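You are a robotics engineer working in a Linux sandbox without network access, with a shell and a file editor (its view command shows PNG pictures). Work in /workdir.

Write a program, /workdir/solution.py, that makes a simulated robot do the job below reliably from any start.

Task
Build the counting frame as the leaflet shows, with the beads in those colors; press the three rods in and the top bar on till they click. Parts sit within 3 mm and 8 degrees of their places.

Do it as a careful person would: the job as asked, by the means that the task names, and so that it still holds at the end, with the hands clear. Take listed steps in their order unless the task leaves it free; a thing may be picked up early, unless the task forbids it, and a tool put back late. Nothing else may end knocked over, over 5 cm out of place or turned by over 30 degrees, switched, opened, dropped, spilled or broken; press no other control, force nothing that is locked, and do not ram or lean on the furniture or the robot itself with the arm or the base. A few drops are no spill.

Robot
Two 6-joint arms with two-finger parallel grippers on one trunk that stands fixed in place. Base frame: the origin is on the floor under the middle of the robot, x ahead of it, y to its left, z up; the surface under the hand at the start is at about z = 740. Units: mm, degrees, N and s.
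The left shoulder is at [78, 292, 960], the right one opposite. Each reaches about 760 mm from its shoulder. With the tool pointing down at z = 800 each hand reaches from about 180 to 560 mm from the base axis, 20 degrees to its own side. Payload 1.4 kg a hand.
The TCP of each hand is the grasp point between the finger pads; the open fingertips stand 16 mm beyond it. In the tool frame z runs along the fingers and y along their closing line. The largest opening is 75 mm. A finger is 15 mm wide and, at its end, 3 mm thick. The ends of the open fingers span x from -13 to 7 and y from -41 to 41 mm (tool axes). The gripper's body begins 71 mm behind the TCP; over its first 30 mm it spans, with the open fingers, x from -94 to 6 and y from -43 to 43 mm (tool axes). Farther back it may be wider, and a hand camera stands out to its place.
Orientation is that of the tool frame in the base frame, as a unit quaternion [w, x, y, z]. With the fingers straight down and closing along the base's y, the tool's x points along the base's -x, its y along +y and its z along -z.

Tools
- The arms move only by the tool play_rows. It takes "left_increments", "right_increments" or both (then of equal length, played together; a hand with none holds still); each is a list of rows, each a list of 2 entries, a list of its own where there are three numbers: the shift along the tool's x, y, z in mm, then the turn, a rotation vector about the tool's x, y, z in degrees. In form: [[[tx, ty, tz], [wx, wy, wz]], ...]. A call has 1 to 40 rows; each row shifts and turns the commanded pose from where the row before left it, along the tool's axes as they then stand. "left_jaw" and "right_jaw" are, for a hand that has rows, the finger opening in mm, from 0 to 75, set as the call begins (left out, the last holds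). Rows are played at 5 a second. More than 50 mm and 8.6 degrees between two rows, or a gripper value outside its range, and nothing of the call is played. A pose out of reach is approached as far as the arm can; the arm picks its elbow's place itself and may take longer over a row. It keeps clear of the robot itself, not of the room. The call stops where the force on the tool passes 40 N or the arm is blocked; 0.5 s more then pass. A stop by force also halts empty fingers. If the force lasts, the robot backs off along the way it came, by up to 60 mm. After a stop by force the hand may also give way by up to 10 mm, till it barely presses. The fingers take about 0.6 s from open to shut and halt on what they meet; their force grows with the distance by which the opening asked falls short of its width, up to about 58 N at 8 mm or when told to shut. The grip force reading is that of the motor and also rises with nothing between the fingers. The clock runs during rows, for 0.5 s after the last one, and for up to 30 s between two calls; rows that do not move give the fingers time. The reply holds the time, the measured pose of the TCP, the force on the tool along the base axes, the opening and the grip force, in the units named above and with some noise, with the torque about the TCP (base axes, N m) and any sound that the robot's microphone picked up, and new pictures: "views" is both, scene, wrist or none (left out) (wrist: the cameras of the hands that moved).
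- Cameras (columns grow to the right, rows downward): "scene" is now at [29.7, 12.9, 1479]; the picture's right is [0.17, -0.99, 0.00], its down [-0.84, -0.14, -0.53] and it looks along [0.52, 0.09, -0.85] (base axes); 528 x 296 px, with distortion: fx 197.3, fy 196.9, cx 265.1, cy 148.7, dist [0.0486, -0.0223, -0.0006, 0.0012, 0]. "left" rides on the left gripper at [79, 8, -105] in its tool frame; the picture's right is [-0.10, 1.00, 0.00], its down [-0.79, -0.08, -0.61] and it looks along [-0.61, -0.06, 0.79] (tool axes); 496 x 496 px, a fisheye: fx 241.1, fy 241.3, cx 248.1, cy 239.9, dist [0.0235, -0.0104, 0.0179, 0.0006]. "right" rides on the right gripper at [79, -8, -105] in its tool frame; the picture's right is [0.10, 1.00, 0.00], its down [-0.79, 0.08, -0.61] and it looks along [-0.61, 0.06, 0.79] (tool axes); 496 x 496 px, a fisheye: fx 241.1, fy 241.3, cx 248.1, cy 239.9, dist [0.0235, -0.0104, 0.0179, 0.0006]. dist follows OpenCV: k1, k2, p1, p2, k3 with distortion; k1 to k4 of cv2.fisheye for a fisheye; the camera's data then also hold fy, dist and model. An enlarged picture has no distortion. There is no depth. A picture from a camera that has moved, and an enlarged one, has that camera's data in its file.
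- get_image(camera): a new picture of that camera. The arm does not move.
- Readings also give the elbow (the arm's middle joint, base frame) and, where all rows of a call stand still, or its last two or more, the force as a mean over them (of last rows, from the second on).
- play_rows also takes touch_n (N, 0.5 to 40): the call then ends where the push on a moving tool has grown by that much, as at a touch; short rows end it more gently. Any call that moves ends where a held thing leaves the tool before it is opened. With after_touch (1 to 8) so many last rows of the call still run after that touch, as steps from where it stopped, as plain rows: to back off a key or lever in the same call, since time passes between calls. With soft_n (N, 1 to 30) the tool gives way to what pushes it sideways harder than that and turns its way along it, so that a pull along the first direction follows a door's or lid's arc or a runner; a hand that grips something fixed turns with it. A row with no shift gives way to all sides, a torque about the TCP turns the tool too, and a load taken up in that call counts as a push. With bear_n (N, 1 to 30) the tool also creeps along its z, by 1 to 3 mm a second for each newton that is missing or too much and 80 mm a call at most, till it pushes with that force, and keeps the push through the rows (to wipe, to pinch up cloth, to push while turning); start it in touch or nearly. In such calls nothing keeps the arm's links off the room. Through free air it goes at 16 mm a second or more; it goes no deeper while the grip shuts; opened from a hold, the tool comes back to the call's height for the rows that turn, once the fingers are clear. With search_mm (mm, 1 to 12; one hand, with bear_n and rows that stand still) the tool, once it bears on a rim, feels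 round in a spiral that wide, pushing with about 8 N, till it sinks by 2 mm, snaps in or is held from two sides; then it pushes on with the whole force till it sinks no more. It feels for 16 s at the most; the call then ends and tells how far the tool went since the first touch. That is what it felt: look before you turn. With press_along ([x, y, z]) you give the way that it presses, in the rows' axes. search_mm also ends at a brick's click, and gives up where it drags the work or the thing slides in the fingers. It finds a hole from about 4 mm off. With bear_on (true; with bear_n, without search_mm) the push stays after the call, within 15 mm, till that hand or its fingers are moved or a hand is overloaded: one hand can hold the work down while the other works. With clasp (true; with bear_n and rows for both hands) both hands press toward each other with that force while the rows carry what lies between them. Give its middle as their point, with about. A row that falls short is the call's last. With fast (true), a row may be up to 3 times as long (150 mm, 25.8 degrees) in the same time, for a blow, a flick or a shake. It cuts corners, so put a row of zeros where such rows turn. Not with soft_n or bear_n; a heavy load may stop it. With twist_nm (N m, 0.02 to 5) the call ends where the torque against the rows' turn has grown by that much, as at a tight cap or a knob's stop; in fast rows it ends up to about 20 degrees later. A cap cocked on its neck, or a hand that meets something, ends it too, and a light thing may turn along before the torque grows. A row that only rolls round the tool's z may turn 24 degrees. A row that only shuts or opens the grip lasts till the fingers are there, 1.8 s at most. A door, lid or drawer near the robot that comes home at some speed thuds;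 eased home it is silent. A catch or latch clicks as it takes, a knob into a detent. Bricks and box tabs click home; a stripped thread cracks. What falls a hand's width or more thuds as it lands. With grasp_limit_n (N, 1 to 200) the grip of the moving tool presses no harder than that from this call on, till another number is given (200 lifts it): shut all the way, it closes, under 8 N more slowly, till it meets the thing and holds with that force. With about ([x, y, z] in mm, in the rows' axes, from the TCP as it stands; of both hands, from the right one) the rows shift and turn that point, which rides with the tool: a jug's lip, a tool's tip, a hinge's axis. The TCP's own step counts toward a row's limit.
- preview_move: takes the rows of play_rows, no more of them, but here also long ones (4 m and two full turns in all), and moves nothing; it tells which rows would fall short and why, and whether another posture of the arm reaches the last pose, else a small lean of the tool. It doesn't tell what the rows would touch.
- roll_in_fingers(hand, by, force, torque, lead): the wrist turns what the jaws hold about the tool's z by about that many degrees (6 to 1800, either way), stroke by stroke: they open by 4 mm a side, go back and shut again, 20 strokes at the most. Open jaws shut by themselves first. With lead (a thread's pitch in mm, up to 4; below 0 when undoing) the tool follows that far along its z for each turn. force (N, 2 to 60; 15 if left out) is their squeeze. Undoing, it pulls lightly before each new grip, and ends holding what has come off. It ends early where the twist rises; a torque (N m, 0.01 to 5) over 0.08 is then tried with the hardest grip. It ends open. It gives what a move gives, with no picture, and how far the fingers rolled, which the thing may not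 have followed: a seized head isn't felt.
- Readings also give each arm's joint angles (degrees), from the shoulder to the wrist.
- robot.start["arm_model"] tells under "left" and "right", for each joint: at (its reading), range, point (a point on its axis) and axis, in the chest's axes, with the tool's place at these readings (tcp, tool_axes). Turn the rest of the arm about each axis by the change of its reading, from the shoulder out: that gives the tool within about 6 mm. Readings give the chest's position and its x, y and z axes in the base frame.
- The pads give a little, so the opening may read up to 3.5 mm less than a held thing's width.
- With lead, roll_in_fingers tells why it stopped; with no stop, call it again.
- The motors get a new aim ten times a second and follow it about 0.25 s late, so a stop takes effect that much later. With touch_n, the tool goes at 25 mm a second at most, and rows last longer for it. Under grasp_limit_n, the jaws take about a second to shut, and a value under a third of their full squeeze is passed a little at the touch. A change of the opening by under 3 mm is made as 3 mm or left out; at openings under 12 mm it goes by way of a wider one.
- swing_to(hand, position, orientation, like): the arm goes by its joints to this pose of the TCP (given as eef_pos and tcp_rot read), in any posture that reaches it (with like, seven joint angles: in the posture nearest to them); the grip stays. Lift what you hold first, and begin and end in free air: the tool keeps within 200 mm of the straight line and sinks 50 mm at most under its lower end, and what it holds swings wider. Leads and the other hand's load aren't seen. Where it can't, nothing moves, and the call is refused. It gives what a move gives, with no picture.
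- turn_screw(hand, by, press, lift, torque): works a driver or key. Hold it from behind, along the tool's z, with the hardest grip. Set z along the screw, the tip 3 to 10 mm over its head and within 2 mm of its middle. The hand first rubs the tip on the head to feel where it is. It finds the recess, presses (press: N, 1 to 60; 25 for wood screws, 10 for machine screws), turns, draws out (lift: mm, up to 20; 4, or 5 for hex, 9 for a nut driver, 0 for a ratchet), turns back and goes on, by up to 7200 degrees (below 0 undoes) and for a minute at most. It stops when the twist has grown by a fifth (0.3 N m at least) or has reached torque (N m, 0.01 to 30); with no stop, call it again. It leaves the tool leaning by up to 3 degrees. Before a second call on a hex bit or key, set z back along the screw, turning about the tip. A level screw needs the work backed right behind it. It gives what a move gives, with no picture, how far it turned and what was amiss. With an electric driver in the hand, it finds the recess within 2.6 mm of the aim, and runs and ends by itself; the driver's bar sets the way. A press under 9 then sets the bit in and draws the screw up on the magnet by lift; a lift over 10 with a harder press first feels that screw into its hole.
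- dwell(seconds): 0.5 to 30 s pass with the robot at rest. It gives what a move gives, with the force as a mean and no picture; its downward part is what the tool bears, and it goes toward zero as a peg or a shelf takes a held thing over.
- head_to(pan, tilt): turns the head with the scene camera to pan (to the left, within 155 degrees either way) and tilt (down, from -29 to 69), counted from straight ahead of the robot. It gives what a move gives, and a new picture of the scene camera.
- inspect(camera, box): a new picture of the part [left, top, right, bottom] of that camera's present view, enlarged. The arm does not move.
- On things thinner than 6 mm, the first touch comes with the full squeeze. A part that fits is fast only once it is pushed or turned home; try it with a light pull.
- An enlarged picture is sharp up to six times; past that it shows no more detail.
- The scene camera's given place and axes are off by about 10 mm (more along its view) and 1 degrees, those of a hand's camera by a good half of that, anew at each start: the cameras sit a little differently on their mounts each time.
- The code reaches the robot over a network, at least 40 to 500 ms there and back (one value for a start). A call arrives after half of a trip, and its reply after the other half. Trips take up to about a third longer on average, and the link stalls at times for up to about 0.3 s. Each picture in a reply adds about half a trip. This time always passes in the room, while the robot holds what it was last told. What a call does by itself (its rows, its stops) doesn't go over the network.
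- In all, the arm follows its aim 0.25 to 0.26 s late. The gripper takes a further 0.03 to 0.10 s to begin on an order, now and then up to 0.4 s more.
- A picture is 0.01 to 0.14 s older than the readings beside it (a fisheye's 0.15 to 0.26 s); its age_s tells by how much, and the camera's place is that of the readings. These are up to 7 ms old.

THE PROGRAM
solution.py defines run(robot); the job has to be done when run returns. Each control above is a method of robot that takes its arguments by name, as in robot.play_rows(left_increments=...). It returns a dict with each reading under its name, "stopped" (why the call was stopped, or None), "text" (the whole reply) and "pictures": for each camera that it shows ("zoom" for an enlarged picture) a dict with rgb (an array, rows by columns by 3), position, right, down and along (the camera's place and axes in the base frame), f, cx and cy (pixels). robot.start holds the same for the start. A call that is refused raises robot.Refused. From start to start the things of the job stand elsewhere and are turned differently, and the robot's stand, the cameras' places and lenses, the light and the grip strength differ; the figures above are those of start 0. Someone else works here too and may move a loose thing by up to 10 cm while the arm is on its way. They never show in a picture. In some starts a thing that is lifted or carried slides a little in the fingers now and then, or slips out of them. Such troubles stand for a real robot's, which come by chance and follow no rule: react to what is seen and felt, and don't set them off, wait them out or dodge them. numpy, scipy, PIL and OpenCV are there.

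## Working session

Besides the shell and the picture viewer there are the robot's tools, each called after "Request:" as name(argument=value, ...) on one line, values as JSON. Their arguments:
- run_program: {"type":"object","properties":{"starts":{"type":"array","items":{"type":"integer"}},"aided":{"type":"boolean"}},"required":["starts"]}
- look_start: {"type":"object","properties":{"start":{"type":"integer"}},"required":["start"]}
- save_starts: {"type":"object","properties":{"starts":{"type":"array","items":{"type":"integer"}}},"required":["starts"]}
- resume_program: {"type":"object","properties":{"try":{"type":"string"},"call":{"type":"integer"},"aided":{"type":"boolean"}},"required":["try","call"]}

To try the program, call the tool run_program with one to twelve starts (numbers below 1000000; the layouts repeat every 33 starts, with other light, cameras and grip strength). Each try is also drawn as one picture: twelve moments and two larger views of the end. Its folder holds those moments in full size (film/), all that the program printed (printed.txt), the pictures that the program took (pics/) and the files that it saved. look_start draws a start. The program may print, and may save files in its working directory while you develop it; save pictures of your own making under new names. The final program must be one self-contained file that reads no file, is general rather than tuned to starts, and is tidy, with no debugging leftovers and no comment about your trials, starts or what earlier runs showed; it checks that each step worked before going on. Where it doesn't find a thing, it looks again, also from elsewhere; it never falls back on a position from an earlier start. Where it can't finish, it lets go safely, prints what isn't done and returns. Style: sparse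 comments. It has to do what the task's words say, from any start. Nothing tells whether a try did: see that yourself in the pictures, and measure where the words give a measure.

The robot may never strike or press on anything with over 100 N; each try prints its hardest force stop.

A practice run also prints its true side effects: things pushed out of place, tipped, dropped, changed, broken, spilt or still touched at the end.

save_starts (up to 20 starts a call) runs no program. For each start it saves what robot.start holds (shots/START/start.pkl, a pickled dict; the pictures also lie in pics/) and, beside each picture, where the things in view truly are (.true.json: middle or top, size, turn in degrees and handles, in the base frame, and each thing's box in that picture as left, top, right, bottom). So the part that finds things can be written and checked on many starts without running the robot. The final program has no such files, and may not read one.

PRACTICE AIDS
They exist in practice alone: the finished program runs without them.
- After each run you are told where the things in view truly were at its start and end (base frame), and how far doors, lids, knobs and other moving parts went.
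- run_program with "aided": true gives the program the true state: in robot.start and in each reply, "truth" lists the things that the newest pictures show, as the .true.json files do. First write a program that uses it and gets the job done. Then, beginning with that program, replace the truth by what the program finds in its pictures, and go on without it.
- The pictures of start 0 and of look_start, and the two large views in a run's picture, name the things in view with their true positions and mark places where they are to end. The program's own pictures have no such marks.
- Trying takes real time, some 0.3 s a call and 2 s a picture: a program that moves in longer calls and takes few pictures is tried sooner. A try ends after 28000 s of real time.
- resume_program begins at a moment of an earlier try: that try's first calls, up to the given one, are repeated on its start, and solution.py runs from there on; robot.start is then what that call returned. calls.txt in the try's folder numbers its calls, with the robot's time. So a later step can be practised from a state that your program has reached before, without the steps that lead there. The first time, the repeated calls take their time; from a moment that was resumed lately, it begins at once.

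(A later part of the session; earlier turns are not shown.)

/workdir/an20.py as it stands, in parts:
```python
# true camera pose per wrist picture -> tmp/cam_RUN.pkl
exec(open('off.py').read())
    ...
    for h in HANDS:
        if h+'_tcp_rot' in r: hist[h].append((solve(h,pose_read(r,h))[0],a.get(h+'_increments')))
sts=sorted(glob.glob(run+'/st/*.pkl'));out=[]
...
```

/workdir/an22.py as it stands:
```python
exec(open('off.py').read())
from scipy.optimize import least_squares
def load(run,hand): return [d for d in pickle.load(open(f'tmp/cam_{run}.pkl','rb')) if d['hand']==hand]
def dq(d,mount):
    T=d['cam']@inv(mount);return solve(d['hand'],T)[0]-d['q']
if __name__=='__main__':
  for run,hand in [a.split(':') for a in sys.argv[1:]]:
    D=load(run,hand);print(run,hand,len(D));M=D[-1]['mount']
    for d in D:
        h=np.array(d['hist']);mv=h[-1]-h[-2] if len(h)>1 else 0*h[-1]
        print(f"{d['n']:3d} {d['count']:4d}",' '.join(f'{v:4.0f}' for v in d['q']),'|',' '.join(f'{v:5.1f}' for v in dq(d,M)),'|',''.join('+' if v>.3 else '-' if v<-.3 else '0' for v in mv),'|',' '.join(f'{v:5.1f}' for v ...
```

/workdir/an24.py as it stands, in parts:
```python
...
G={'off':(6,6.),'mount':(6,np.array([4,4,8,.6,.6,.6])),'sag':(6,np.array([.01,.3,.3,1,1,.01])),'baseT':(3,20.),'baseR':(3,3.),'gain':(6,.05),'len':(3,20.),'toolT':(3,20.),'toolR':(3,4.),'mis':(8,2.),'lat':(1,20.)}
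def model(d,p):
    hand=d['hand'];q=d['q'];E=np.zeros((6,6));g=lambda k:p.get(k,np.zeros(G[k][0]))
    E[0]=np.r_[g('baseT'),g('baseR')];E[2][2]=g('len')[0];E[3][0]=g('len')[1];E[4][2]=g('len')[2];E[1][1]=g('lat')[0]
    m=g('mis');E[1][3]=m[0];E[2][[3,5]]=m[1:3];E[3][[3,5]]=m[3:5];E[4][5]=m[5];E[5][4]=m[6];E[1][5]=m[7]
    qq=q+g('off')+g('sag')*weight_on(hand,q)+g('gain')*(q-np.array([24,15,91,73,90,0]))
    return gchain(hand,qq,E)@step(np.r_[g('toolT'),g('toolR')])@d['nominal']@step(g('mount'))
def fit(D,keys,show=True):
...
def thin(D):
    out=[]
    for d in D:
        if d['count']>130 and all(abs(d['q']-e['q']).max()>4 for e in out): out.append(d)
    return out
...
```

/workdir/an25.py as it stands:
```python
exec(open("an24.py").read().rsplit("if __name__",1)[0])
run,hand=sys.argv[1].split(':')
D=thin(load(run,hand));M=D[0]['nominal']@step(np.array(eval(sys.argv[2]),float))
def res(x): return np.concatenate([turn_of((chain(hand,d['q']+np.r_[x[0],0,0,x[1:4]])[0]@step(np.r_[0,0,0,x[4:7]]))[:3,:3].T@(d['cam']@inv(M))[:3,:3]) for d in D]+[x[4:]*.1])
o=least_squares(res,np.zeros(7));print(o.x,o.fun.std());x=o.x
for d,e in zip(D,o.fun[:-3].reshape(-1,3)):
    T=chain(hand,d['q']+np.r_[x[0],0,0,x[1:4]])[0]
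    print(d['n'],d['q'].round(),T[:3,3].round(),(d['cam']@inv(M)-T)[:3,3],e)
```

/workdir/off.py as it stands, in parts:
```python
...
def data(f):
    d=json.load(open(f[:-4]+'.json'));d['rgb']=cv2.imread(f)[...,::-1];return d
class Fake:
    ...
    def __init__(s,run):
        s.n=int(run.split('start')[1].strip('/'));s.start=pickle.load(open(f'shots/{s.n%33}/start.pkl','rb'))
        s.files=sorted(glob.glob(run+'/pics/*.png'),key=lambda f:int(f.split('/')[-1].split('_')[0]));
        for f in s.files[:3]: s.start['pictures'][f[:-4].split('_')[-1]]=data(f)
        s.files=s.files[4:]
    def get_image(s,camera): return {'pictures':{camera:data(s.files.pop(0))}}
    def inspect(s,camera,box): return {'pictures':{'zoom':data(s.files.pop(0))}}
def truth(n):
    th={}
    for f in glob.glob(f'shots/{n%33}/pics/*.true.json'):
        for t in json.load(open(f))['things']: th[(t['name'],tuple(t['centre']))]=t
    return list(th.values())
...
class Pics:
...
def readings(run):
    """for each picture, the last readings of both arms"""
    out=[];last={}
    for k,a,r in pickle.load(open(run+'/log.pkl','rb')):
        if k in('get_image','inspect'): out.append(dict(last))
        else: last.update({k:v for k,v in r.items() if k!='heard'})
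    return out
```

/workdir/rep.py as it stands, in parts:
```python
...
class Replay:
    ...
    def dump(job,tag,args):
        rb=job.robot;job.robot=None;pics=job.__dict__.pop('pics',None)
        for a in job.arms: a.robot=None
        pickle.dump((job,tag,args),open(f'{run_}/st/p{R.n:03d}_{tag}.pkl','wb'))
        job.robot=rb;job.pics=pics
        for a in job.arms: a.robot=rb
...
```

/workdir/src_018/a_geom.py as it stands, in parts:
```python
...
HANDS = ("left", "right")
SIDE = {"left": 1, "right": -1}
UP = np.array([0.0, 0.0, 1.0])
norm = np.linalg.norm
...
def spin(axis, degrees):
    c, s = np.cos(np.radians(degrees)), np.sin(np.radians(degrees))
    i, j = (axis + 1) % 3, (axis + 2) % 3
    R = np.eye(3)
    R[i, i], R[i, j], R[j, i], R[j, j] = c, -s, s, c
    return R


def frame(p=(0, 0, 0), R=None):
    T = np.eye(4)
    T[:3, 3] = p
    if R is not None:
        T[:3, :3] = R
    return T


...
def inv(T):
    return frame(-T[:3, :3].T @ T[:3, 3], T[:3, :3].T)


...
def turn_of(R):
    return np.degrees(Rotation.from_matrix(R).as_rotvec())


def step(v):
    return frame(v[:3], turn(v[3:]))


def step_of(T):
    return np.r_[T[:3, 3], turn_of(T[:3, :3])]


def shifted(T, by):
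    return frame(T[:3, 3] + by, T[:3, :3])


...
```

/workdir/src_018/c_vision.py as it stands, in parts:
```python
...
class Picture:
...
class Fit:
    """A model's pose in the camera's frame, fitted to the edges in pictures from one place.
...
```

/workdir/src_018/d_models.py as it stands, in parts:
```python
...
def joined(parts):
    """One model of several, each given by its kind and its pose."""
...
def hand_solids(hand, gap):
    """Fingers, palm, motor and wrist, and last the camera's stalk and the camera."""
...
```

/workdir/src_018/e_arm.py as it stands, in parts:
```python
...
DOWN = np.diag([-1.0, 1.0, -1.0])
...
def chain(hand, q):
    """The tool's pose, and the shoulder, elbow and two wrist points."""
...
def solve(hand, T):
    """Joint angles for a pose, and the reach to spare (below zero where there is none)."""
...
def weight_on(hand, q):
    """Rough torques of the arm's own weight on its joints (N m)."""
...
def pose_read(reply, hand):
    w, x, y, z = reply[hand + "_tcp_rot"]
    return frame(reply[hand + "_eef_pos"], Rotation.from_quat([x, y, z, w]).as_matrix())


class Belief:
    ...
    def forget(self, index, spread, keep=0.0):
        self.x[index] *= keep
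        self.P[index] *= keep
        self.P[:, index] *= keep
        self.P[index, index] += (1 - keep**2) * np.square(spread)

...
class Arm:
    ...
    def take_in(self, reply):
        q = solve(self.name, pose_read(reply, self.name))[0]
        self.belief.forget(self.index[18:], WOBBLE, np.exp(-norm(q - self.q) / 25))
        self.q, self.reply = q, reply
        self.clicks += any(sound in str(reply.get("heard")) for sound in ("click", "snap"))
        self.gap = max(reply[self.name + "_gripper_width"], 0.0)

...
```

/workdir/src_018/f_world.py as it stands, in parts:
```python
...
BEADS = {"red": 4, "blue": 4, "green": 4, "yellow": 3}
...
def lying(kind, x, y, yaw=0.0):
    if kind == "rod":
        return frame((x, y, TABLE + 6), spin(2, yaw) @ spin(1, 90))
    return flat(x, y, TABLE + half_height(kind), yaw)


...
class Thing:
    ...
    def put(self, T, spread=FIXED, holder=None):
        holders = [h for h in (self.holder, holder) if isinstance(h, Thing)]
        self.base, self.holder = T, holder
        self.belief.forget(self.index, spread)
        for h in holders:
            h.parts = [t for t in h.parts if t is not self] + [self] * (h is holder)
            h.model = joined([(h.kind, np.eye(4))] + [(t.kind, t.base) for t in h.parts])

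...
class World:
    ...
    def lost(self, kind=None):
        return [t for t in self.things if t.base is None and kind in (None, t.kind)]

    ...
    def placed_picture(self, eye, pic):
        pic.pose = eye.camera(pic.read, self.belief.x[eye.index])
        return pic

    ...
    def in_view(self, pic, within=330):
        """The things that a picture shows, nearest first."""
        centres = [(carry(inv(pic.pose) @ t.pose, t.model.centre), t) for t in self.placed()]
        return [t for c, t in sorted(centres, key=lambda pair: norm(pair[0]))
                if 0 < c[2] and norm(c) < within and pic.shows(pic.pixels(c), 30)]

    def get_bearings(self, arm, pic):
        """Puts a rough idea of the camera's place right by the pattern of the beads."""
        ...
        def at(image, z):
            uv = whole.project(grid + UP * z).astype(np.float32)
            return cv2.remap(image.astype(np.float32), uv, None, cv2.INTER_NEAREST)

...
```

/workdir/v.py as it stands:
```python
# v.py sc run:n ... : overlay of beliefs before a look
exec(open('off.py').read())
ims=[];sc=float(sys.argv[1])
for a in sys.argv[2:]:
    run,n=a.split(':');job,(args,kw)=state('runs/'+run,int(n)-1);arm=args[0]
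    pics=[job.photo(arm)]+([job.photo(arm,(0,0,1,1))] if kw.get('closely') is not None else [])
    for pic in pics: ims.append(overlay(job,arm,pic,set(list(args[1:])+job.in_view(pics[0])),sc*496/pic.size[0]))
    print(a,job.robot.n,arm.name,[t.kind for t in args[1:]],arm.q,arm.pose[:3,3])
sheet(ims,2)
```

```bash
cd /workdir && cat > an26.py <<'EOF'
exec(open('off.py').read())
name=sys.argv[1];run='runs/'+name;n0=int(run.split('start')[1])
log=pickle.load(open(run+'/log.pkl','rb'));R=readings(run);tr=truth(n0)
class S: pass
rb=S();rb.start=dict(log[0][2]);fs=sorted(glob.glob(run+'/pics/*.png'));rb.start['pictures']={f[:-4].split('_')[-1]:data(f) for f in fs[:3]}
w=World(rb)
for x in tr:
    kind='foot' if 'foot' in x['name'] else x['name'].split()[0]
    if kind=='foot' or kind in BEADS and 'bead' in x['name']: w.lost(kind)[0].put(lying(kind,*x['centre'][:2],x['yaw']))
hist={h:[] for h in HANDS};at=[];cmd={h:pose_read(log[0][2],h) for h in HANDS};cm=[]
for k,a,r in log:
    if k in('get_image','inspect'): at.append({h:len(hist[h]) for h in HANDS});cm.append(dict(cmd))
    for h in HANDS:
        for row in a.get(h+'_increments',[]):
            cmd[h]=cmd[h]@step(np.r_[row[0],row[1]]);hist[h].append(solve(h,cmd[h])[0])
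out=[]
for n,f in enumerate(Pics(run,0).files):
    hand=f[:-4].split('_')[-1]
    if hand not in HANDS: continue
    arm=w.arms[HANDS.index(hand)];arm.take_in(R[n])
    w.belief.forget(arm.index,[.01]*12+[.01]*6+[14,14,14,3.5,3.5,3]);pic=Picture(data(f),arm.grey)
    w.get_bearings(arm,pic);w.placed_picture(arm,pic)
    parts=[(t.kind,t.pose) for t in w.in_view(pic,460)]
    if len(parts)<3: print('-',end='');continue
    O=frame(np.mean([T[:3,3] for _,T in parts],0));model=joined([(k,inv(O)@T) for k,T in parts])
    scr=[(s,arm.nominal,1.5) for s in hand_solids(hand,round(arm.gap))[:7]]
    cov=np.diag(np.square([15,15,15,4,4,4]));fit=Fit([pic],model,inv(pic.pose)@O,cov,scr,10);fit=Fit([pic],model,fit.pose,cov,scr,4)
    if fit.share<.62: print('x',end='');continue
    out.append(dict(n=n,hand=hand,q=arm.q,cam=O@inv(fit.pose),O=O,pose=fit.pose,info=fit.info,count=fit.count,nominal=arm.nominal,share=fit.share,hist=hist[hand][:at[n][hand]][-30:],mount=arm.nominal))
    print('.',end='',flush=True)
pickle.dump(out,open('tmp/cam_'+name+'.pkl','wb'));print(len(out))
EOF
(python an26.py 020_start3; python an26.py 020_start6) > tmp/a.txt 2>&1 & (python an26.py 020_start1; python an26.py 020_start5) > tmp/b.txt 2>&1; wait; cat tmp/a.txt tmp/b.txt;  python an25.py 020_start3:left "[-.5,-.8,5.6,0,0,0]"
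```

```text
.x....-.....x.....x.......-..........-...-....-.x.............-.................-...-..-75
.-..........-.-......-.......--..........-.-..............-..........-...-........-.....76
............-.-...............-............-.........................-.................-82
............-........................-.-..-..-.........-..........-..................-..80
[-0.3  6.2 -0.9  0.8  0.2  0.2  0. ] 0.41727677090202014
7 [57. 51. 36. 66. 90.  0.] [ 332. -131.  964.] [20.4  2.8 -9.7] [-0.2  0.4  0.1]
9 [-10.  27.  75.  69.  46. -78.] [464. 286. 981.] [25.  -0.3 -3.3] [-0.1 -0.1 -0.2]
10 [51. 64. 34. 71. 90. -0.] [364. -80. 861.] [ 5.1 -6.  -7.8] [0.2 0.2 1.2]
11 [ 40.  -7. 116.  35. 120.  35.] [343. 138. 981.] [25.7 -3.4 -3.8] [0.3 0.2 0.5]
12 [  0.  39.  61.  69.  46. -76.] [505. 214. 962.] [17.8 -4.2 -2.1] [0.1 0.2 0. ]
15 [ 48.  24.  80.  67.  66. -72.] [290.  -0. 955.] [23.2 -1.9 -6.8] [-0.1  0.3 -0. ]
16 [ 38.  43.  48.  79.  85. -34.] [398.  44. 965.] [16.4 -5.6 -5.8] [0.1 0.1 0.8]
17 [34. 34. 63. 73. 96. 33.] [384.  73. 965.] [25.  -0.7 -6.4] [ 0.1 -0.1 -0. ]
18 [ -5.  -5. 129.  47.  95.  32.] [270. 308. 892.] [28.2  0.4 -1.8] [ 0.4 -0.1  0.2]
20 [48. 28. 75. 67. 90.  0.] [306.  23. 956.] [27.7 -0.4 -6.9] [-0.3 -0.  -0.7]
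21 [ -6.  -0. 119.  40.  75. -36.] [349. 312. 915.] [27.  -1.4 -1.3] [-0.1 -0.1  0.1]
22 [ 42.  55.  42.  74.  66. -71.] [401. -45. 901.] [ 7.2 -4.3 -5.3] [0.5 0.3 0.4]
23 [19. 12. 89. 79. 90. -1.] [304. 215. 996.] [28.5 -1.7 -4.5] [ 0.4 -0.6 -0. ]
24 [ 26.   8. 115.  11.  90.   0.] [432. 120. 926.] [25.7  2.8 -4.1] [-0.3  0.3 -0. ]
26 [  5.   3. 119.  49.  85. -33.] [308. 284. 903.] [27.2 -1.3 -3. ] [ 0.  -0.3 -0.5]
27 [ 51.  33.  68.  77.  90. -64.] [327.  31. 954.] [25.6 -1.2 -7.2] [-0.1 -0.  -0.7]
28 [26. 48. 36. 70. 90. -0.] [506.  83. 985.] [  5.2 -12.5  -5.8] [0.7 0.8 1.8]
29 [ 24. -14. 123.  50. 106.  37.] [281. 220. 951.] [26.3 -2.3 -1.7] [ 0.2 -0.1  0.1]
30 [  8.  20. 111.  41.  46. -81.] [376. 170. 871.] [24.9  0.4 -2.7] [-0.3  0.1 -0.4]
31 [25. 41. 55. 81. 90.  0.] [407. 136. 958.] [20.  -1.1 -4.8] [0.6 0.  0.5]
32 [22. 20. 94. 20. 90.  0.] [506. 117. 952.] [23.6 -0.1 -4.6] [0.2 0.9 0.3]
34 [36. 53. 47. 78. 89. 32.] [390.  29. 898.] [15.8 -4.6 -6.6] [ 0.  -0.2  0.5]
35 [57. 50. 41. 82. 99. 68.] [297. -89. 943.] [ 28.9   2.8 -11.9] [-0.3 -0.3  0.1]
36 [-4. 29. 72. 68. 90.  0.] [434. 322. 964.] [25.2 -0.8 -3.6] [ 0.1 -0.3 -0.4]
37 [ 19.  29.  67.  82.  90. -32.] [390. 211. 984.] [27.2  1.  -5.1] [-0.  -0.5 -1.3]
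38 [ 30.  26. 103.  42.  66. -73.] [355.  93. 845.] [25.7  2.1 -3.9] [-0.1  0.2 -1.1]
39 [ 44.  17. 101.  16.  90.  -0.] [395. -19. 942.] [24.2  2.6 -6.5] [-0.1  0.2  0.2]
40 [ 29.  33.  65.  81.  90. -64.] [406. 155. 972.] [25.2 -4.3 -5.3] [-0.5 -0.5 -0.2]
41 [63. 54. 38. 77. 96. 33.] [ 260. -118.  919.] [27.2  3.5 -9.1] [-0.5  0.1 -0.1]
42 [ 39.  13. 117.  49.  90.   0.] [247. 148. 869.] [26.9 -1.9 -5.7] [-0.1 -0.4 -0.2]
43 [ 21.  33.  65.  81.  90. -64.] [423. 204. 971.] [24.4 -3.5 -5.6] [-0.4 -0.2 -0.4]
45 [ 10.  -1. 110.  45.  90.   0.] [359. 245. 959.] [26.4 -1.2 -2.3] [ 0.1 -0.2  0.1]
46 [51. 66. 34. 78. 90. -0.] [342. -51. 849.] [ 7.8 -4.5 -7.8] [-0.  -0.   0.7]
47 [48. 18. 81. 80. 90.  1.] [251.  87. 994.] [26.3 -4.4 -7.1] [-0.1 -0.  -0.2]
49 [32. 39. 56. 82. 89. 31.] [374.  74. 963.] [26.3  0.6 -6.5] [ 0.1 -0.7 -0.3]
50 [ 33.  19. 107.  27.  90.   0.] [380.  95. 871.] [27.4  0.5 -4.1] [-0.2  0.3 -0.8]
```

```bash
cd /workdir && cat > an27.py <<'EOF'
exec(open("an24.py").read().rsplit("if __name__",1)[0])
run,hand=sys.argv[1].split(':')
D=[d for d in load(run,hand) if d['count']>100];M=D[0]['nominal']@step(np.array(eval(sys.argv[2]),float));c=np.array(eval(sys.argv[3]));off=np.array(eval(sys.argv[4]))
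f=lambda v:' '.join(f'{x:5.1f}' for x in v)
for d in sorted(D,key=lambda d:d['q'][2]):
    q=d['q'];T=chain(hand,q+off)[0];J=np.array([np.r_[(chain(hand,q+off+.01*e)[0]-T)[:3,3],turn_of(chain(hand,q+off+.01*e)[0][:3,:3]@T[:3,:3].T)]/.01 for e in np.eye(6)]).T
    print(f"{d['n']:3d}",' '.join(f'{v:4.0f}' for v in q),'|',f(dq(d,M)-off),'|',f(np.linalg.solve(J,np.r_[c,0,0,0])),'|',f(solve(hand,shifted(T,c))[0]-q-off),f"{solve(hand,shifted(T,c))[1]:.0f}")
EOF
python an27.py 020_start3:left "[-.5,-.8,5.6,0.2,0.2,0]" "[26.5,0,-4]" "[-.3,0,0,6.2,-.9,.8]" | head -26
```

```text
 10   51   64   34   71   90   -0 |   0.0   7.4 -12.8   5.7  -0.5  -1.3 |  -2.3  10.4 -19.2   8.9  -0.2  -2.3 |  -2.2  10.6 -19.8   9.2  -0.2  -2.2 -8
 46   51   66   34   78   90   -0 |  -0.3   7.2 -12.7   5.5  -0.3  -1.1 |  -2.3  10.4 -19.5   9.1   0.2  -2.3 |  -2.2  10.7 -20.1   9.4   0.2  -2.2 -36
  7   57   51   36   66   90    0 |  -2.1   5.3  -7.8   3.0  -0.9  -2.2 |  -2.6   7.3 -12.6   5.3  -0.9  -2.4 |  -2.5  11.8 -21.8  10.0  -0.9  -2.4 -2
 28   26   48   36   70   90   -0 |   1.0  11.4 -20.7  10.2  -0.7  -1.0 |  -1.4  12.2 -21.4   9.2  -0.5  -1.3 |  -1.3  12.4 -21.9   9.5  -0.5  -1.2 -9
 41   63   54   38   77   96   33 |  -2.9   5.5  -8.4   2.9  -0.2  -2.9 |  -2.8   5.7  -9.7   3.8  -0.2  -2.8 |  -2.7   8.2 -14.8   6.4  -0.2  -2.7 -20
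 35   57   50   41   82   99   68 |  -2.9   5.8  -8.2   1.8   0.2  -3.2 |  -2.7   6.1 -10.2   3.7  -0.0  -2.7 |  -2.6   8.2 -14.5   5.9  -0.1  -2.6 -37
 22   42   55   42   74   66  -71 |  -0.1   5.8  -9.8   5.1   0.1  -1.0 |  -2.1   9.4 -16.6   8.1  -0.1  -2.3 |  -2.0  15.0 -28.1  14.0  -0.1  -2.2 -37
 14   57   53   43   74   66  -72 |  -2.3   8.4 -14.1   8.2  -0.1  -2.4 |  -2.6   6.8 -11.6   6.0  -0.2  -2.9 |  -2.5   9.2 -16.7   8.6  -0.1  -2.8 -14
 34   36   53   47   78   89   32 |  -0.6   6.6 -10.9   4.1  -0.2  -1.3 |  -1.9   8.3 -14.4   6.1   0.1  -1.9 |  -1.8  11.7 -21.3   9.7   0.1  -1.8 -36
 16   38   43   48   79   85  -34 |  -0.6   6.9 -11.0   4.5  -0.3  -1.6 |  -2.1   7.6 -12.2   4.8  -0.1  -2.1 |  -2.0   9.5 -16.3   6.9  -0.1  -2.0 -28
 31   25   41   55   81   90    0 |  -1.1   6.7 -10.5   4.0  -0.8  -1.7 |  -1.5   7.6 -12.0   4.4   0.1  -1.5 |  -1.4   8.9 -14.8   5.8   0.1  -1.4 -33
 49   32   39   56   82   89   31 |  -1.8   6.5  -9.9   2.7   0.1  -1.6 |  -1.8   7.0 -10.8   3.8   0.1  -1.8 |  -1.7   8.0 -13.0   5.0   0.1  -1.7 -31
 12    0   39   61   69   46  -76 |   0.6   6.0 -10.0   4.1   0.1   0.2 |   0.0   7.8 -12.0   4.2   0.0   0.0 |   0.0   8.8 -14.2   5.4   0.0   0.0 16
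 17   34   34   63   73   96   33 |  -1.7   5.9  -8.2   1.9  -0.4  -1.9 |  -2.0   6.1  -8.7   2.5  -0.1  -2.0 |  -1.9   6.6  -9.9   3.1  -0.1  -1.9 10
 40   29   33   65   81   90  -64 |  -1.1   6.6  -9.6   2.8  -0.2  -1.0 |  -1.8   6.4  -9.1   2.7   0.1  -1.8 |  -1.7   6.9 -10.3   3.4   0.1  -1.7 -24
 43   21   33   65   81   90  -64 |  -0.7   6.8  -9.9   3.0  -0.1  -0.4 |  -1.3   6.8  -9.7   3.0   0.1  -1.3 |  -1.2   7.4 -11.1   3.7   0.1  -1.2 -24
 37   19   29   67   82   90  -32 |  -1.5   7.0 -10.0   2.8  -0.4  -0.4 |  -1.2   6.6  -9.1   2.5   0.1  -1.2 |  -1.1   7.1 -10.2   3.2   0.1  -1.1 -25
 27   51   33   68   77   90  -64 |  -2.5   5.1  -6.6   1.8   0.1  -2.0 |  -2.9   4.4  -6.1   1.7   0.2  -2.9 |  -2.8   4.8  -6.8   2.0   0.2  -2.7 -2
 36   -4   29   72   68   90    0 |   0.2   6.5  -9.3   2.6  -0.4   0.6 |   0.3   6.7  -9.1   2.4   0.0   0.3 |   0.2   7.1 -10.1   3.0   0.0   0.2 29
 20   48   28   75   67   90    0 |  -2.7   5.0  -6.1   1.2  -0.3  -2.2 |  -2.8   4.4  -5.7   1.3  -0.2  -2.8 |  -2.7   4.7  -6.2   1.6  -0.2  -2.7 42
  9  -10   27   75   69   46  -78 |   0.7   6.3  -8.9   2.3  -0.0   0.8 |   0.7   6.2  -8.2   1.3   0.0   1.0 |   0.7   6.5  -8.9   1.8   0.0   0.9 34
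 15   48   24   80   67   66  -72 |  -2.1   4.7  -5.4   2.1   0.1  -2.6 |  -2.9   4.6  -5.8   2.5  -0.1  -3.2 |  -2.8   4.9  -6.2   2.7  -0.1  -3.1 36
 47   48   18   81   80   90    1 |  -2.5   5.1  -5.4   0.4   0.1  -2.5 |  -3.2   4.2  -4.6   0.5   0.3  -3.2 |  -3.1   4.4  -5.1   0.7   0.3  -3.0 -9
 23   19   12   89   79   90   -1 |  -1.5   5.8  -6.5   0.2  -0.6  -1.5 |  -1.5   5.6  -5.9   0.3   0.2  -1.5 |  -1.4   5.7  -6.3   0.6   0.1  -1.4 -1
 32   22   20   94   20   90    0 |  -1.2   5.8  -7.7   2.9  -1.3  -1.3 |  -1.4   5.5  -6.6   1.1  -0.9  -1.1 |  -1.3   5.6  -7.0   1.4  -0.9  -1.0 101
 39   44   17  101   16   90   -0 |  -2.6   3.9  -4.0   0.4  -1.9  -2.3 |  -2.7   4.3  -4.7   0.4  -1.7  -2.0 |  -2.5   4.4  -5.0   0.7  -1.6  -1.9 126
```

```bash
cd /workdir && cat > an28.py <<'EOF'
exec(open("an24.py").read().rsplit("if __name__",1)[0])
for run in sys.argv[1:]:
  for hand in HANDS:
    D=[d for d in load(run,hand) if d['count']>100];E=[d for d in D if d['q'][2]>62];print(run,hand,len(D),len(E))
    fit(E,['off','mount','sag'],False);fit(E,['off','mount','baseT'],False);fit(E,['off','mount','baseT','sag','baseR','mis','gain'],False)
    keys=['off','mount','baseT','sag'];o,r=fit(E,keys)
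    sp=np.cumsum([G[k][0] for k in keys])[:-1];sd=np.concatenate([np.ones(G[k][0])*G[k][1] for k in keys]);p=dict(zip(keys,np.split(o.x*sd,sp)))
    print('    far:',' '.join(f"{d['q'][0]:.0f}/{d['q'][2]:.0f}:{((d['cam']@inv(d['nominal'])-model(d,p)@inv(d['nominal']))[:3,3]).round().astype(int).tolist()}".replace(' ','') for d in sorted(D,key=lambda d:d['q'][2]) if d['q'][2]<50))
EOF
python an28.py 020_start3 020_start1 > tmp/a.txt & python an28.py 020_start5 020_start6 > tmp/b.txt; wait; cat tmp/a.txt tmp/b.txt | sed 's/  */ /g'
```

```text
020_start3 left 37 24
off+mount+sag cost 310 rms [2.53, 8.37, 2.67, 0.41, 0.45, 0.51]
off+mount+baseT cost 101 rms [1.64, 1.84, 1.2, 0.27, 0.47, 0.43]
off+mount+baseT+sag+baseR+mis+gain cost 46 rms [1.14, 1.17, 0.46, 0.15, 0.18, 0.34]
off+mount+baseT+sag cost 77 rms [1.44, 1.46, 1.02, 0.19, 0.38, 0.42]
 {'off': [-0.5, -1.4, 1.7, 5.5, -1.2, 0.8], 'mount': [-0.5, 2.4, 4.8, 0.1, -0.0, -0.0], 'baseT': [28.0, -1.2, -4.2], 'sag': [-0.0, 0.1, -0.1, 0.9, 1.5, 0.0]}
 far: 51/34:[-23,-6,2] 51/34:[-21,-3,2] 57/36:[-8,3,-1] 26/36:[-23,-12,3] 63/38:[-2,5,0] 57/41:[-1,3,-4] 42/42:[-21,-4,3] 57/43:[-6,4,0] 36/47:[-14,-4,2] 38/48:[-12,-4,1]
020_start3 right 38 24
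off+mount+sag cost 54 rms [0.86, 1.17, 1.29, 0.28, 0.26, 0.26]
off+mount+baseT cost 63 rms [1.07, 1.21, 1.04, 0.36, 0.31, 0.27]
off+mount+baseT+sag+baseR+mis+gain cost 25 rms [0.6, 0.82, 0.5, 0.12, 0.12, 0.2]
off+mount+baseT+sag cost 52 rms [0.78, 1.14, 1.07, 0.28, 0.22, 0.26]
 {'off': [0.4, -1.7, 2.2, -1.9, 0.7, 3.4], 'mount': [6.2, 5.2, -10.0, -0.4, -0.3, -0.5], 'baseT': [-2.1, -1.1, -1.9], 'sag': [-0.0, 0.1, -0.2, 0.9, 0.4, 0.0]}
 far: 57/23:[1,-6,0] 49/29:[-1,-3,1] 55/32:[-1,0,-1] 52/44:[1,0,0] 29/45:[0,-2,0] 43/46:[-2,2,1] 32/47:[-1,-3,0] 50/47:[0,-2,1] 32/48:[-2,-4,0] 32/50:[-3,0,-1]
020_start1 left 36 20
off+mount+sag cost 81 rms [1.05, 2.4, 1.34, 0.3, 0.37, 0.29]
off+mount+baseT cost 53 rms [0.92, 1.0, 1.76, 0.37, 0.5, 0.26]
off+mount+baseT+sag+baseR+mis+gain cost 19 rms [0.65, 0.84, 0.62, 0.12, 0.19, 0.15]
off+mount+baseT+sag cost 45 rms [0.96, 0.87, 1.39, 0.39, 0.43, 0.25]
 {'off': [0.5, -1.5, 1.0, -0.3, 0.4, 2.8], 'mount': [1.9, -2.2, -0.1, -0.5, -0.1, -0.2], 'baseT': [7.9, 2.0, 0.9], 'sag': [-0.0, 0.1, 0.1, -0.1, 0.8, 0.0]}
 far: 51/32:[-1,2,-1] 49/32:[-5,3,-2] 57/38:[-2,0,-3] 15/38:[-5,1,3] 25/39:[-2,3,1] 26/42:[-2,3,1] 2/44:[-2,1,3] 11/46:[-2,2,3] 47/47:[-2,2,-2] 38/47:[-3,0,0] 43/49:[-3,3,-1]
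020_start1 right 39 24
off+mount+sag cost 63 rms [0.89, 1.43, 1.26, 0.28, 0.28, 0.22]
off+mount+baseT cost 86 rms [1.0, 1.92, 1.48, 0.31, 0.36, 0.22]
off+mount+baseT+sag+baseR+mis+gain cost 38 rms [0.86, 1.15, 0.51, 0.17, 0.19, 0.19]
off+mount+baseT+sag cost 63 rms [0.91, 1.39, 1.25, 0.29, 0.3, 0.23]
 {'off': [-0.5, -2.0, 2.4, -0.9, -1.9, -0.4], 'mount': [4.3, 0.6, 9.2, -0.2, 0.8, 0.2], 'baseT': [1.2, -0.1, -1.5], 'sag': [-0.0, 0.1, -0.2, 0.8, 2.2, 0.0]}
 far: 14/29:[-4,-1,7] 51/33:[-1,-4,-2] 26/34:[-4,0,1] 65/38:[-4,0,-4] 50/40:[-2,-1,-2] 60/41:[-4,-1,-6] 42/45:[-2,-1,-1] 7/46:[-4,1,2] 64/46:[-2,-1,-3] 53/46:[-5,2,-2] 32/48:[-4,-3,0]
020_start5 left 40 23
off+mount+sag cost 121 rms [1.56, 2.79, 1.84, 0.34, 0.37, 0.29]
off+mount+baseT cost 96 rms [1.11, 1.41, 1.93, 0.32, 0.7, 0.29]
off+mount+baseT+sag+baseR+mis+gain cost 31 rms [0.82, 1.04, 0.43, 0.2, 0.12, 0.25]
off+mount+baseT+sag cost 76 rms [1.03, 1.22, 1.61, 0.35, 0.53, 0.29]
 {'off': [0.4, -2.3, 2.2, -0.2, 0.5, -1.6], 'mount': [0.6, -2.2, 8.1, -0.4, -0.0, -0.0], 'baseT': [8.5, -1.7, 0.2], 'sag': [-0.0, 0.1, -0.1, 0.9, 1.4, 0.0]}
 far: 51/32:[0,1,0] 52/32:[-1,1,-1] 49/33:[-2,0,-1] 57/35:[-3,0,-1] 10/35:[-3,1,4] 12/35:[-2,0,2] 25/36:[-3,0,3] 26/43:[-1,2,2] 34/46:[-5,-2,2] -2/47:[0,0,4] 5/49:[-3,2,1] 1/50:[-1,0,3]
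020_start5 right 40 21
off+mount+sag cost 228 rms [3.37, 6.66, 2.8, 0.56, 0.6, 0.19]
off+mount+baseT cost 78 rms [0.97, 1.26, 2.36, 0.47, 0.52, 0.24]
off+mount+baseT+sag+baseR+mis+gain cost 16 rms [0.67, 0.51, 0.42, 0.17, 0.13, 0.12]
off+mount+baseT+sag cost 65 rms [1.01, 0.78, 2.11, 0.58, 0.49, 0.23]
 {'off': [0.9, -2.5, 2.6, 3.8, 2.1, -3.9], 'mount': [-0.8, -3.1, -7.2, 0.2, 0.5, 0.3], 'baseT': [25.7, 3.7, -6.7], 'sag': [-0.0, 0.1, -0.1, 0.2, 0.1, 0.0]}
 far: 60/40:[-4,2,-5] 34/42:[-8,-1,-2] 50/43:[-6,0,-3] 43/43:[-9,-2,-4] 44/44:[-6,1,-3] 38/44:[-9,-2,-3] 19/46:[-10,-1,-1] 0/46:[-7,-3,0] 31/48:[-7,-1,-2] 24/48:[-7,-1,-2] 47/48:[-4,0,-4]
020_start6 left 31 16
off+mount+sag cost 68 rms [1.66, 2.38, 1.93, 0.22, 0.52, 0.33]
off+mount+baseT cost 48 rms [1.09, 1.14, 2.04, 0.32, 0.66, 0.34]
off+mount+baseT+sag+baseR+mis+gain cost 14 rms [0.58, 0.85, 0.62, 0.18, 0.17, 0.16]
off+mount+baseT+sag cost 43 rms [0.98, 0.98, 1.86, 0.3, 0.55, 0.3]
 {'off': [0.5, -1.8, 2.2, -0.6, 0.9, -1.3], 'mount': [-1.3, -0.6, -1.4, -0.3, 0.3, 0.4], 'baseT': [8.9, -3.3, 2.0], 'sag': [0.0, 0.1, -0.0, 0.5, 2.3, 0.0]}
 far: 49/30:[-3,-1,-3] 51/32:[-2,1,-4] 57/36:[-3,0,-5] 25/36:[-1,3,0] 26/42:[-2,3,0] 11/44:[-2,2,1] 47/46:[-3,0,-3] 38/48:[-3,0,-1] 43/49:[-3,2,0] 37/49:[-1,2,1]
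020_start6 right 40 25
off+mount+sag cost 96 rms [1.34, 2.06, 1.52, 0.37, 0.29, 0.37]
off+mount+baseT cost 106 rms [1.29, 2.34, 1.72, 0.33, 0.41, 0.33]
off+mount+baseT+sag+baseR+mis+gain cost 52 rms [1.08, 1.29, 0.99, 0.12, 0.13, 0.24]
off+mount+baseT+sag cost 75 rms [1.1, 1.45, 1.49, 0.33, 0.33, 0.32]
 {'off': [0.6, -3.1, 3.3, -0.6, 2.2, 1.3], 'mount': [-0.8, -2.1, -3.3, 0.4, -0.2, -0.1], 'baseT': [4.6, 4.1, -3.8], 'sag': [-0.0, 0.2, -0.3, 0.7, 2.0, 0.0]}
 far: 14/30:[-3,0,1] 51/33:[-3,-2,-2] 26/36:[-3,1,0] 65/39:[-4,0,-5] 60/41:[-5,2,-7] 50/41:[-3,-1,-3] 42/46:[-2,-2,-1] 53/46:[-5,0,-2] 63/47:[-4,1,-6] 7/48:[-2,0,1] 31/49:[-3,-1,-1]
```

```bash
cd /workdir && cat > an29.py <<'EOF'
exec(open('an22.py').read().split("if __name__")[0])
def jac(hand,q):
    s=SIDE[hand];T,p=chain(hand,q);R=spin(2,-s*q[0]);y=R[:,1];R4=R@spin(1,q[1:4].sum()-180)
    ax=[-s*UP,y,y,y,s*R4[:,0],-s*T[:3,2]];pt=[np.array([60,300*s,960]),p[0],p[1],p[2],p[3],p[3]]
    return T,np.array([np.r_[np.radians(np.cross(a,T[:3,3]-b)),a] for a,b in zip(ax,pt)]).T
G={'off':(6,4.),'mount':(6,np.array([4,4,8,.6,.6,.6])),'sag':(6,np.array([.01,.3,.3,1,2,.01])),'B':(6,np.array([20,20,20,3,3,3.])),'gain':(6,.03),'back':(6,.5),'gb':(6,.5),'sin':(12,.7),'sin2':(12,.5),'toolR':(3,2.),'toolT':(3,5.)}
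Q0=np.array([24,15,91,73,90,0])
def model(d,p,o):
    hand=d['hand'];q=d['q'];g=lambda k:p.get(k,np.zeros(G[k][0]))
    if 'w' not in d:
        d['w']=weight_on(hand,q);h=np.array(d['hist']);z=np.zeros(6)
        for a in np.diff(h,axis=0): z=np.clip(z+a,-.5,.5)
        d['dir']=2*z
    r=np.radians(q-Q0)
    q1=q+g('off')+g('sag')*d['w']+g('gain')*(q-Q0)+g('back')*d['dir']+g('gb')*np.tanh(d['w']/o.get('t0',.2))
    if 'sin' in p: q1=q1+p['sin'][:6]*np.sin(r)+p['sin'][6:]*(np.cos(r)-1)
    if 'sin2' in p: q1=q1+p['sin2'][:6]*np.sin(2*r)+p['sin2'][6:]*(np.cos(2*r)-1)
    B=g('B');c=np.array([60,300*SIDE[hand],960.]);dq=np.zeros(6)
    for it in range(o.get('it',1)):
        T,J=jac(hand,{'read':q,'off':q1,'true':q1+dq}[o['at']])
        tw=np.r_[B[:3]+np.radians(np.cross(B[3:],T[:3,3]-c)),B[3:]]
        if o.get('lam'):
            W=np.array([1,1,1]+[o.get('w',5)]*3);A=J*W[:,None];dq=A.T@np.linalg.solve(A@A.T+o['lam']**2*np.eye(6),W*tw)
        else: dq=np.linalg.solve(J,tw)
        dq*=min(1,o['cap']/(1e-9+norm(dq,o.get('ord',np.inf))))
    return chain(hand,q1+dq)[0]@step(np.r_[g('toolT'),g('toolR')])@d['nominal']@step(g('mount'))
def fit(D,keys,o,show=True,x0=None):
    sp=np.cumsum([G[k][0] for k in keys])[:-1];sd=np.concatenate([np.ones(G[k][0])*G[k][1] for k in keys])
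    Ws=[np.linalg.inv(np.linalg.cholesky(np.linalg.inv(d['info']+1e-3*np.eye(6))*max(1,d['count']/60)+np.diag([.6,.6,.6,.12,.12,.2])**2)) for d in D]
    def res(x,raw=False):
        p=dict(zip(keys,np.split(x*sd,sp)));r=[step_of(inv(d['pose'])@inv(model(d,p,o))@d['O']) for d in D]
        return np.array(r) if raw else np.r_[np.concatenate([W@v for W,v in zip(Ws,r)]),x]
    s=least_squares(res,np.zeros(len(sd)) if x0 is None else x0,loss='soft_l1',xtol=1e-3,ftol=1e-3);r=res(s.x,True)
    print(f"{'+'.join(keys)} {list(o.values())} cost {s.cost:.0f} rms",np.sqrt((r**2).mean(0)).round(2).tolist())
    if show: print('    ',{k:v.round(3 if k=='gain' else 1).tolist() for k,v in zip(keys,np.split(s.x*sd,sp))})
    return s,r
def good(run,hand): return [d for d in load(run,hand) if d['count']>100]
if __name__=='__main__':
  D=good('020_start3','left')+thin(load('019_start3','left')) if 0 else good('020_start3','left')
  K=['off','mount','sag','B']
  for o in (dict(at='read',cap=99),dict(at='read',cap=10),dict(at='off',cap=10),dict(at='true',cap=10,it=3),dict(at='read',cap=13,ord=2),dict(at='read',cap=8),dict(at='read',cap=12),dict(at='read',cap=99,lam=.7)): fit(D,K,o,o['cap']==10)
EOF
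python an29.py
```

```text
off+mount+sag+B ['read', 99] cost 374 rms [5.96, 3.88, 1.26, 0.19, 0.24, 0.58]
off+mount+sag+B ['read', 10] cost 141 rms [1.77, 1.57, 0.87, 0.21, 0.25, 0.38]
     {'off': [2.4, -0.1, 1.7, 6.1, -1.3, 1.0], 'mount': [-0.7, 1.9, 6.3, 0.0, -0.1, -0.1], 'sag': [-0.0, 0.1, -0.3, 1.3, 2.2, -0.0], 'B': [27.6, 0.8, -7.0, 0.1, -1.1, 2.7]}
off+mount+sag+B ['off', 10] cost 147 rms [1.78, 1.73, 0.94, 0.21, 0.25, 0.38]
     {'off': [2.4, -0.2, 1.4, 6.1, -1.4, 1.0], 'mount': [-0.7, 1.5, 6.8, 0.0, -0.1, -0.1], 'sag': [0.0, 0.1, -0.2, 1.4, 2.9, -0.0], 'B': [27.0, 0.1, -6.0, 0.1, -0.7, 2.6]}
off+mount+sag+B ['true', 10, 3] cost 171 rms [2.0, 1.84, 0.85, 0.3, 0.29, 0.42]
     {'off': [1.2, -0.1, 1.4, 6.6, -1.3, 1.0], 'mount': [-1.3, 1.8, 7.2, 0.1, -0.1, 0.0], 'sag': [-0.0, 0.1, -0.3, 1.4, 2.4, -0.0], 'B': [25.5, 3.8, -11.2, -0.2, -1.0, 1.4]}
off+mount+sag+B ['read', 13, 2] cost 150 rms [1.9, 1.63, 0.92, 0.23, 0.25, 0.39]
off+mount+sag+B ['read', 8] cost 145 rms [1.65, 1.62, 0.82, 0.22, 0.25, 0.38]
off+mount+sag+B ['read', 12] cost 153 rms [1.98, 1.63, 0.93, 0.2, 0.29, 0.38]
off+mount+sag+B ['read', 99, 0.7] cost 384 rms [6.53, 3.45, 1.35, 0.23, 0.35, 0.59]
```

```bash
cd /workdir && cat > an30.py <<'EOF'
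exec(open("an29.py").read().rsplit("if __name__",1)[0])
import io,contextlib
K=['off','mount','sag','B'];o=dict(at='read',cap=9)
sets=[[],['gain'],['back'],['gb'],['sin'],['sin2'],['toolR'],['back','gb'],['back','gb','gain'],['back','gb','sin'],['back','gb','sin2']]
for run in sys.argv[1:]:
  for hand in HANDS:
    D=good(run,hand);row=[]
    for e in sets:
        with contextlib.redirect_stdout(io.StringIO()): s,r=fit(D,K+e,o)
        row.append(round(s.cost))
    print(run,hand,len(D),row,flush=True)
EOF
python an30.py 020_start3 020_start1 > tmp/a.txt & python an30.py 020_start5 020_start6 > tmp/b.txt; wait; cat tmp/a.txt tmp/b.txt | sed 's/  */ /g'
```

```text
020_start3 left 37 [141, 120, 73, 134, 116, 116, 141, 73, 71, 70, 70]
020_start3 right 38 [80, 74, 35, 78, 73, 71, 79, 34, 32, 31, 29]
020_start1 left 36 [74, 62, 41, 72, 60, 59, 73, 41, 38, 37, 36]
020_start1 right 39 [104, 95, 40, 100, 92, 86, 103, 39, 37, 37, 35]
020_start5 left 40 [79, 69, 34, 79, 67, 66, 79, 32, 32, 31, 30]
020_start5 right 40 [75, 65, 34, 73, 63, 61, 75, 31, 31, 29, 29]
020_start6 left 31 [50, 46, 17, 49, 43, 40, 50, 17, 16, 15, 15]
020_start6 right 40 [112, 97, 49, 111, 95, 93, 112, 49, 46, 45, 45]
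```

```bash
cd /workdir && cat > an30.py <<'EOF'
exec(open("an29.py").read().rsplit("if __name__",1)[0])
K=['off','mount','sag','B','back'];o=dict(at='read',cap=9)
for run in sys.argv[1:]:
  for hand in HANDS:
    D=good(run,hand);s,r=fit(D,K,o)
EOF
python an30.py 020_start3 020_start1 > tmp/a.txt & python an30.py 020_start5 020_start6 > tmp/b.txt; wait; cat tmp/a.txt tmp/b.txt | sed 's/  */ /g;s/off+mount+sag+B+back//'
```

```text
 ['read', 9] cost 73 rms [1.16, 0.94, 0.68, 0.16, 0.23, 0.21]
 {'off': [2.3, -0.1, 0.6, 6.2, -1.3, 0.9], 'mount': [-0.6, 2.1, 5.9, 0.1, -0.1, -0.1], 'sag': [0.0, 0.1, -0.2, 1.0, 1.4, 0.0], 'B': [26.0, 0.4, -6.8, 0.1, -0.8, 2.8], 'back': [-0.2, -0.0, 0.0, -0.1, -0.1, -0.2]}
 ['read', 9] cost 35 rms [0.61, 0.61, 0.5, 0.12, 0.14, 0.13]
 {'off': [-0.7, 0.3, 1.0, -1.9, 0.6, 3.1], 'mount': [4.9, 6.0, -9.0, -0.2, -0.2, -0.3], 'sag': [0.0, 0.0, -0.2, 0.6, 1.0, -0.0], 'B': [-8.1, -0.2, -1.0, 0.0, -0.9, 0.7], 'back': [-0.2, -0.1, -0.1, -0.1, -0.1, -0.1]}
 ['read', 9] cost 41 rms [0.72, 0.71, 0.62, 0.13, 0.19, 0.14]
 {'off': [0.1, 0.3, 0.0, 0.9, 0.1, 2.6], 'mount': [1.9, -2.1, 1.2, -0.6, -0.1, -0.3], 'sag': [-0.0, 0.1, -0.1, 0.6, 1.3, -0.0], 'B': [1.5, 2.5, -4.9, 0.2, -1.0, -0.1], 'back': [-0.2, -0.1, -0.0, -0.1, -0.1, -0.1]}
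 ['read', 9] cost 40 rms [0.47, 0.61, 1.05, 0.15, 0.21, 0.13]
 {'off': [-1.4, 0.6, -0.5, -0.7, -2.3, -0.2], 'mount': [3.7, 1.0, 9.1, -0.1, 0.7, 0.2], 'sag': [-0.0, 0.0, -0.0, 0.4, 0.9, 0.0], 'B': [-5.1, -2.4, -2.8, -0.1, -0.9, 0.8], 'back': [-0.2, -0.1, -0.1, -0.0, -0.1, -0.1]}
 ['read', 9] cost 34 rms [0.51, 0.57, 0.63, 0.21, 0.19, 0.12]
 {'off': [0.1, 0.3, 1.0, -0.1, 0.1, -1.7], 'mount': [0.7, -1.6, 8.2, -0.5, -0.0, -0.0], 'sag': [-0.0, 0.1, -0.1, 0.6, 1.8, -0.0], 'B': [2.3, -1.3, -1.3, 0.0, -1.4, -0.0], 'back': [-0.2, -0.1, -0.0, -0.0, -0.1, -0.1]}
 ['read', 9] cost 34 rms [0.65, 0.53, 0.48, 0.14, 0.15, 0.09]
 {'off': [1.3, 1.0, 0.5, 4.0, 1.9, -3.8], 'mount': [-0.8, -5.3, -5.3, 0.2, 0.5, 0.3], 'sag': [-0.0, 0.0, -0.0, 0.6, 1.5, -0.0], 'B': [17.4, 3.7, -3.1, -0.3, -1.5, -0.7], 'back': [-0.2, -0.1, -0.0, -0.0, -0.1, -0.1]}
 ['read', 9] cost 17 rms [0.38, 0.48, 0.49, 0.13, 0.13, 0.14]
 {'off': [0.2, 0.6, 0.2, -0.2, 0.6, -1.4], 'mount': [-0.3, 0.4, -0.2, -0.3, 0.2, 0.2], 'sag': [0.0, 0.0, 0.1, 0.4, 1.7, 0.0], 'B': [0.9, -1.7, -0.2, 0.2, -1.3, -0.1], 'back': [-0.2, -0.1, -0.0, -0.1, -0.1, -0.1]}
 ['read', 9] cost 49 rms [0.75, 0.61, 0.75, 0.14, 0.21, 0.15]
 {'off': [0.3, 0.3, 0.4, -0.8, 1.9, 1.5], 'mount': [-1.2, -3.6, -2.2, 0.4, -0.3, -0.1], 'sag': [0.0, 0.1, -0.0, 0.5, 2.1, 0.0], 'B': [-2.6, 1.5, -0.6, 0.0, -1.2, 0.2], 'back': [-0.2, -0.1, -0.1, -0.1, -0.1, -0.2]}
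```

```bash
cd /workdir
cat > an31.py <<'EOF'
exec(open("an29.py").read().rsplit("if __name__",1)[0])
import io,contextlib
K=['off','mount','sag','B','back'];o=dict(at='read',cap=9);P=[]
for run in ('020_start3','020_start1','020_start5','020_start6'):
  for hand in HANDS:
    D=good(run,hand)
    with contextlib.redirect_stdout(io.StringIO()): s,r=fit(D,K,o)
    p=dict(zip(K,np.split(s.x*np.concatenate([np.ones(6)*G[k][1] for k in K]),5)));P.append(p);p['mount']=0*p['mount'];out=[]
    for pos in ((330,300,800),(400,300,800),(400,300,900),(400,200,800)):
        T=frame(np.multiply(pos,(1,SIDE[hand],1)),DOWN);q=solve(hand,T)[0]
        out.append((model(dict(hand=hand,q=q,nominal=np.eye(4),hist=[q,q]),p,o)-T)[:3,3].round())
    print(*out,round(-SIDE[hand]*p['off'][0]+p['B'][5],1))
for k in K: print(k,np.mean([p[k] for p in P],0).round(2).tolist(),np.std([p[k] for p in P],0).round(2).tolist())
EOF
python an31.py
```

```text
[ 1. -1.  0.] [ 0. -1.  0.] [ 1. -1.  0.] [ 1.  6. -0.] 0.5
[-1.  1. -1.] [-1.  1. -1.] [-0.  1. -1.] [-0.  2. -1.] 0.1
[ 1.  1. -1.] [ 1.  1. -1.] [ 0.  0. -1.] [ 1.  1. -2.] -0.2
[ 2.  1. -1.] [ 1.  0. -2.] [ 0.  0. -1.] [ 0.  1. -2.] -0.6
[-1. -0.  0.] [-1. -0.  0.] [-1. -0. -0.] [-1.  2. -0.] -0.1
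[-0. -3.  1.] [-1. -2.  1.] [-0. -2.  1.] [ 0. -8.  0.] 0.6
[1. 0. 1.] [0. 0. 1.] [ 0. -0.  1.] [1. 1. 0.] -0.2
[-1. -1.  0.] [-1.  0. -0.] [-1. -0. -0.] [-0. -0. -1.] 0.5
off [0.27, 0.41, 0.4, 0.94, 0.2, 0.11] [1.06, 0.29, 0.49, 2.59, 1.34, 2.2]
mount [0.0, 0.0, 0.0, 0.0, 0.0, 0.0] [0.0, 0.0, 0.0, 0.0, 0.0, 0.0]
sag [-0.0, 0.05, -0.06, 0.59, 1.48, -0.0] [0.0, 0.02, 0.07, 0.18, 0.39, 0.0]
B [4.04, 0.32, -2.57, 0.02, -1.12, 0.46] [10.93, 2.0, 2.16, 0.17, 0.22, 1.0]
back [-0.18, -0.07, -0.04, -0.05, -0.08, -0.12] [0.03, 0.03, 0.04, 0.02, 0.01, 0.06]
```

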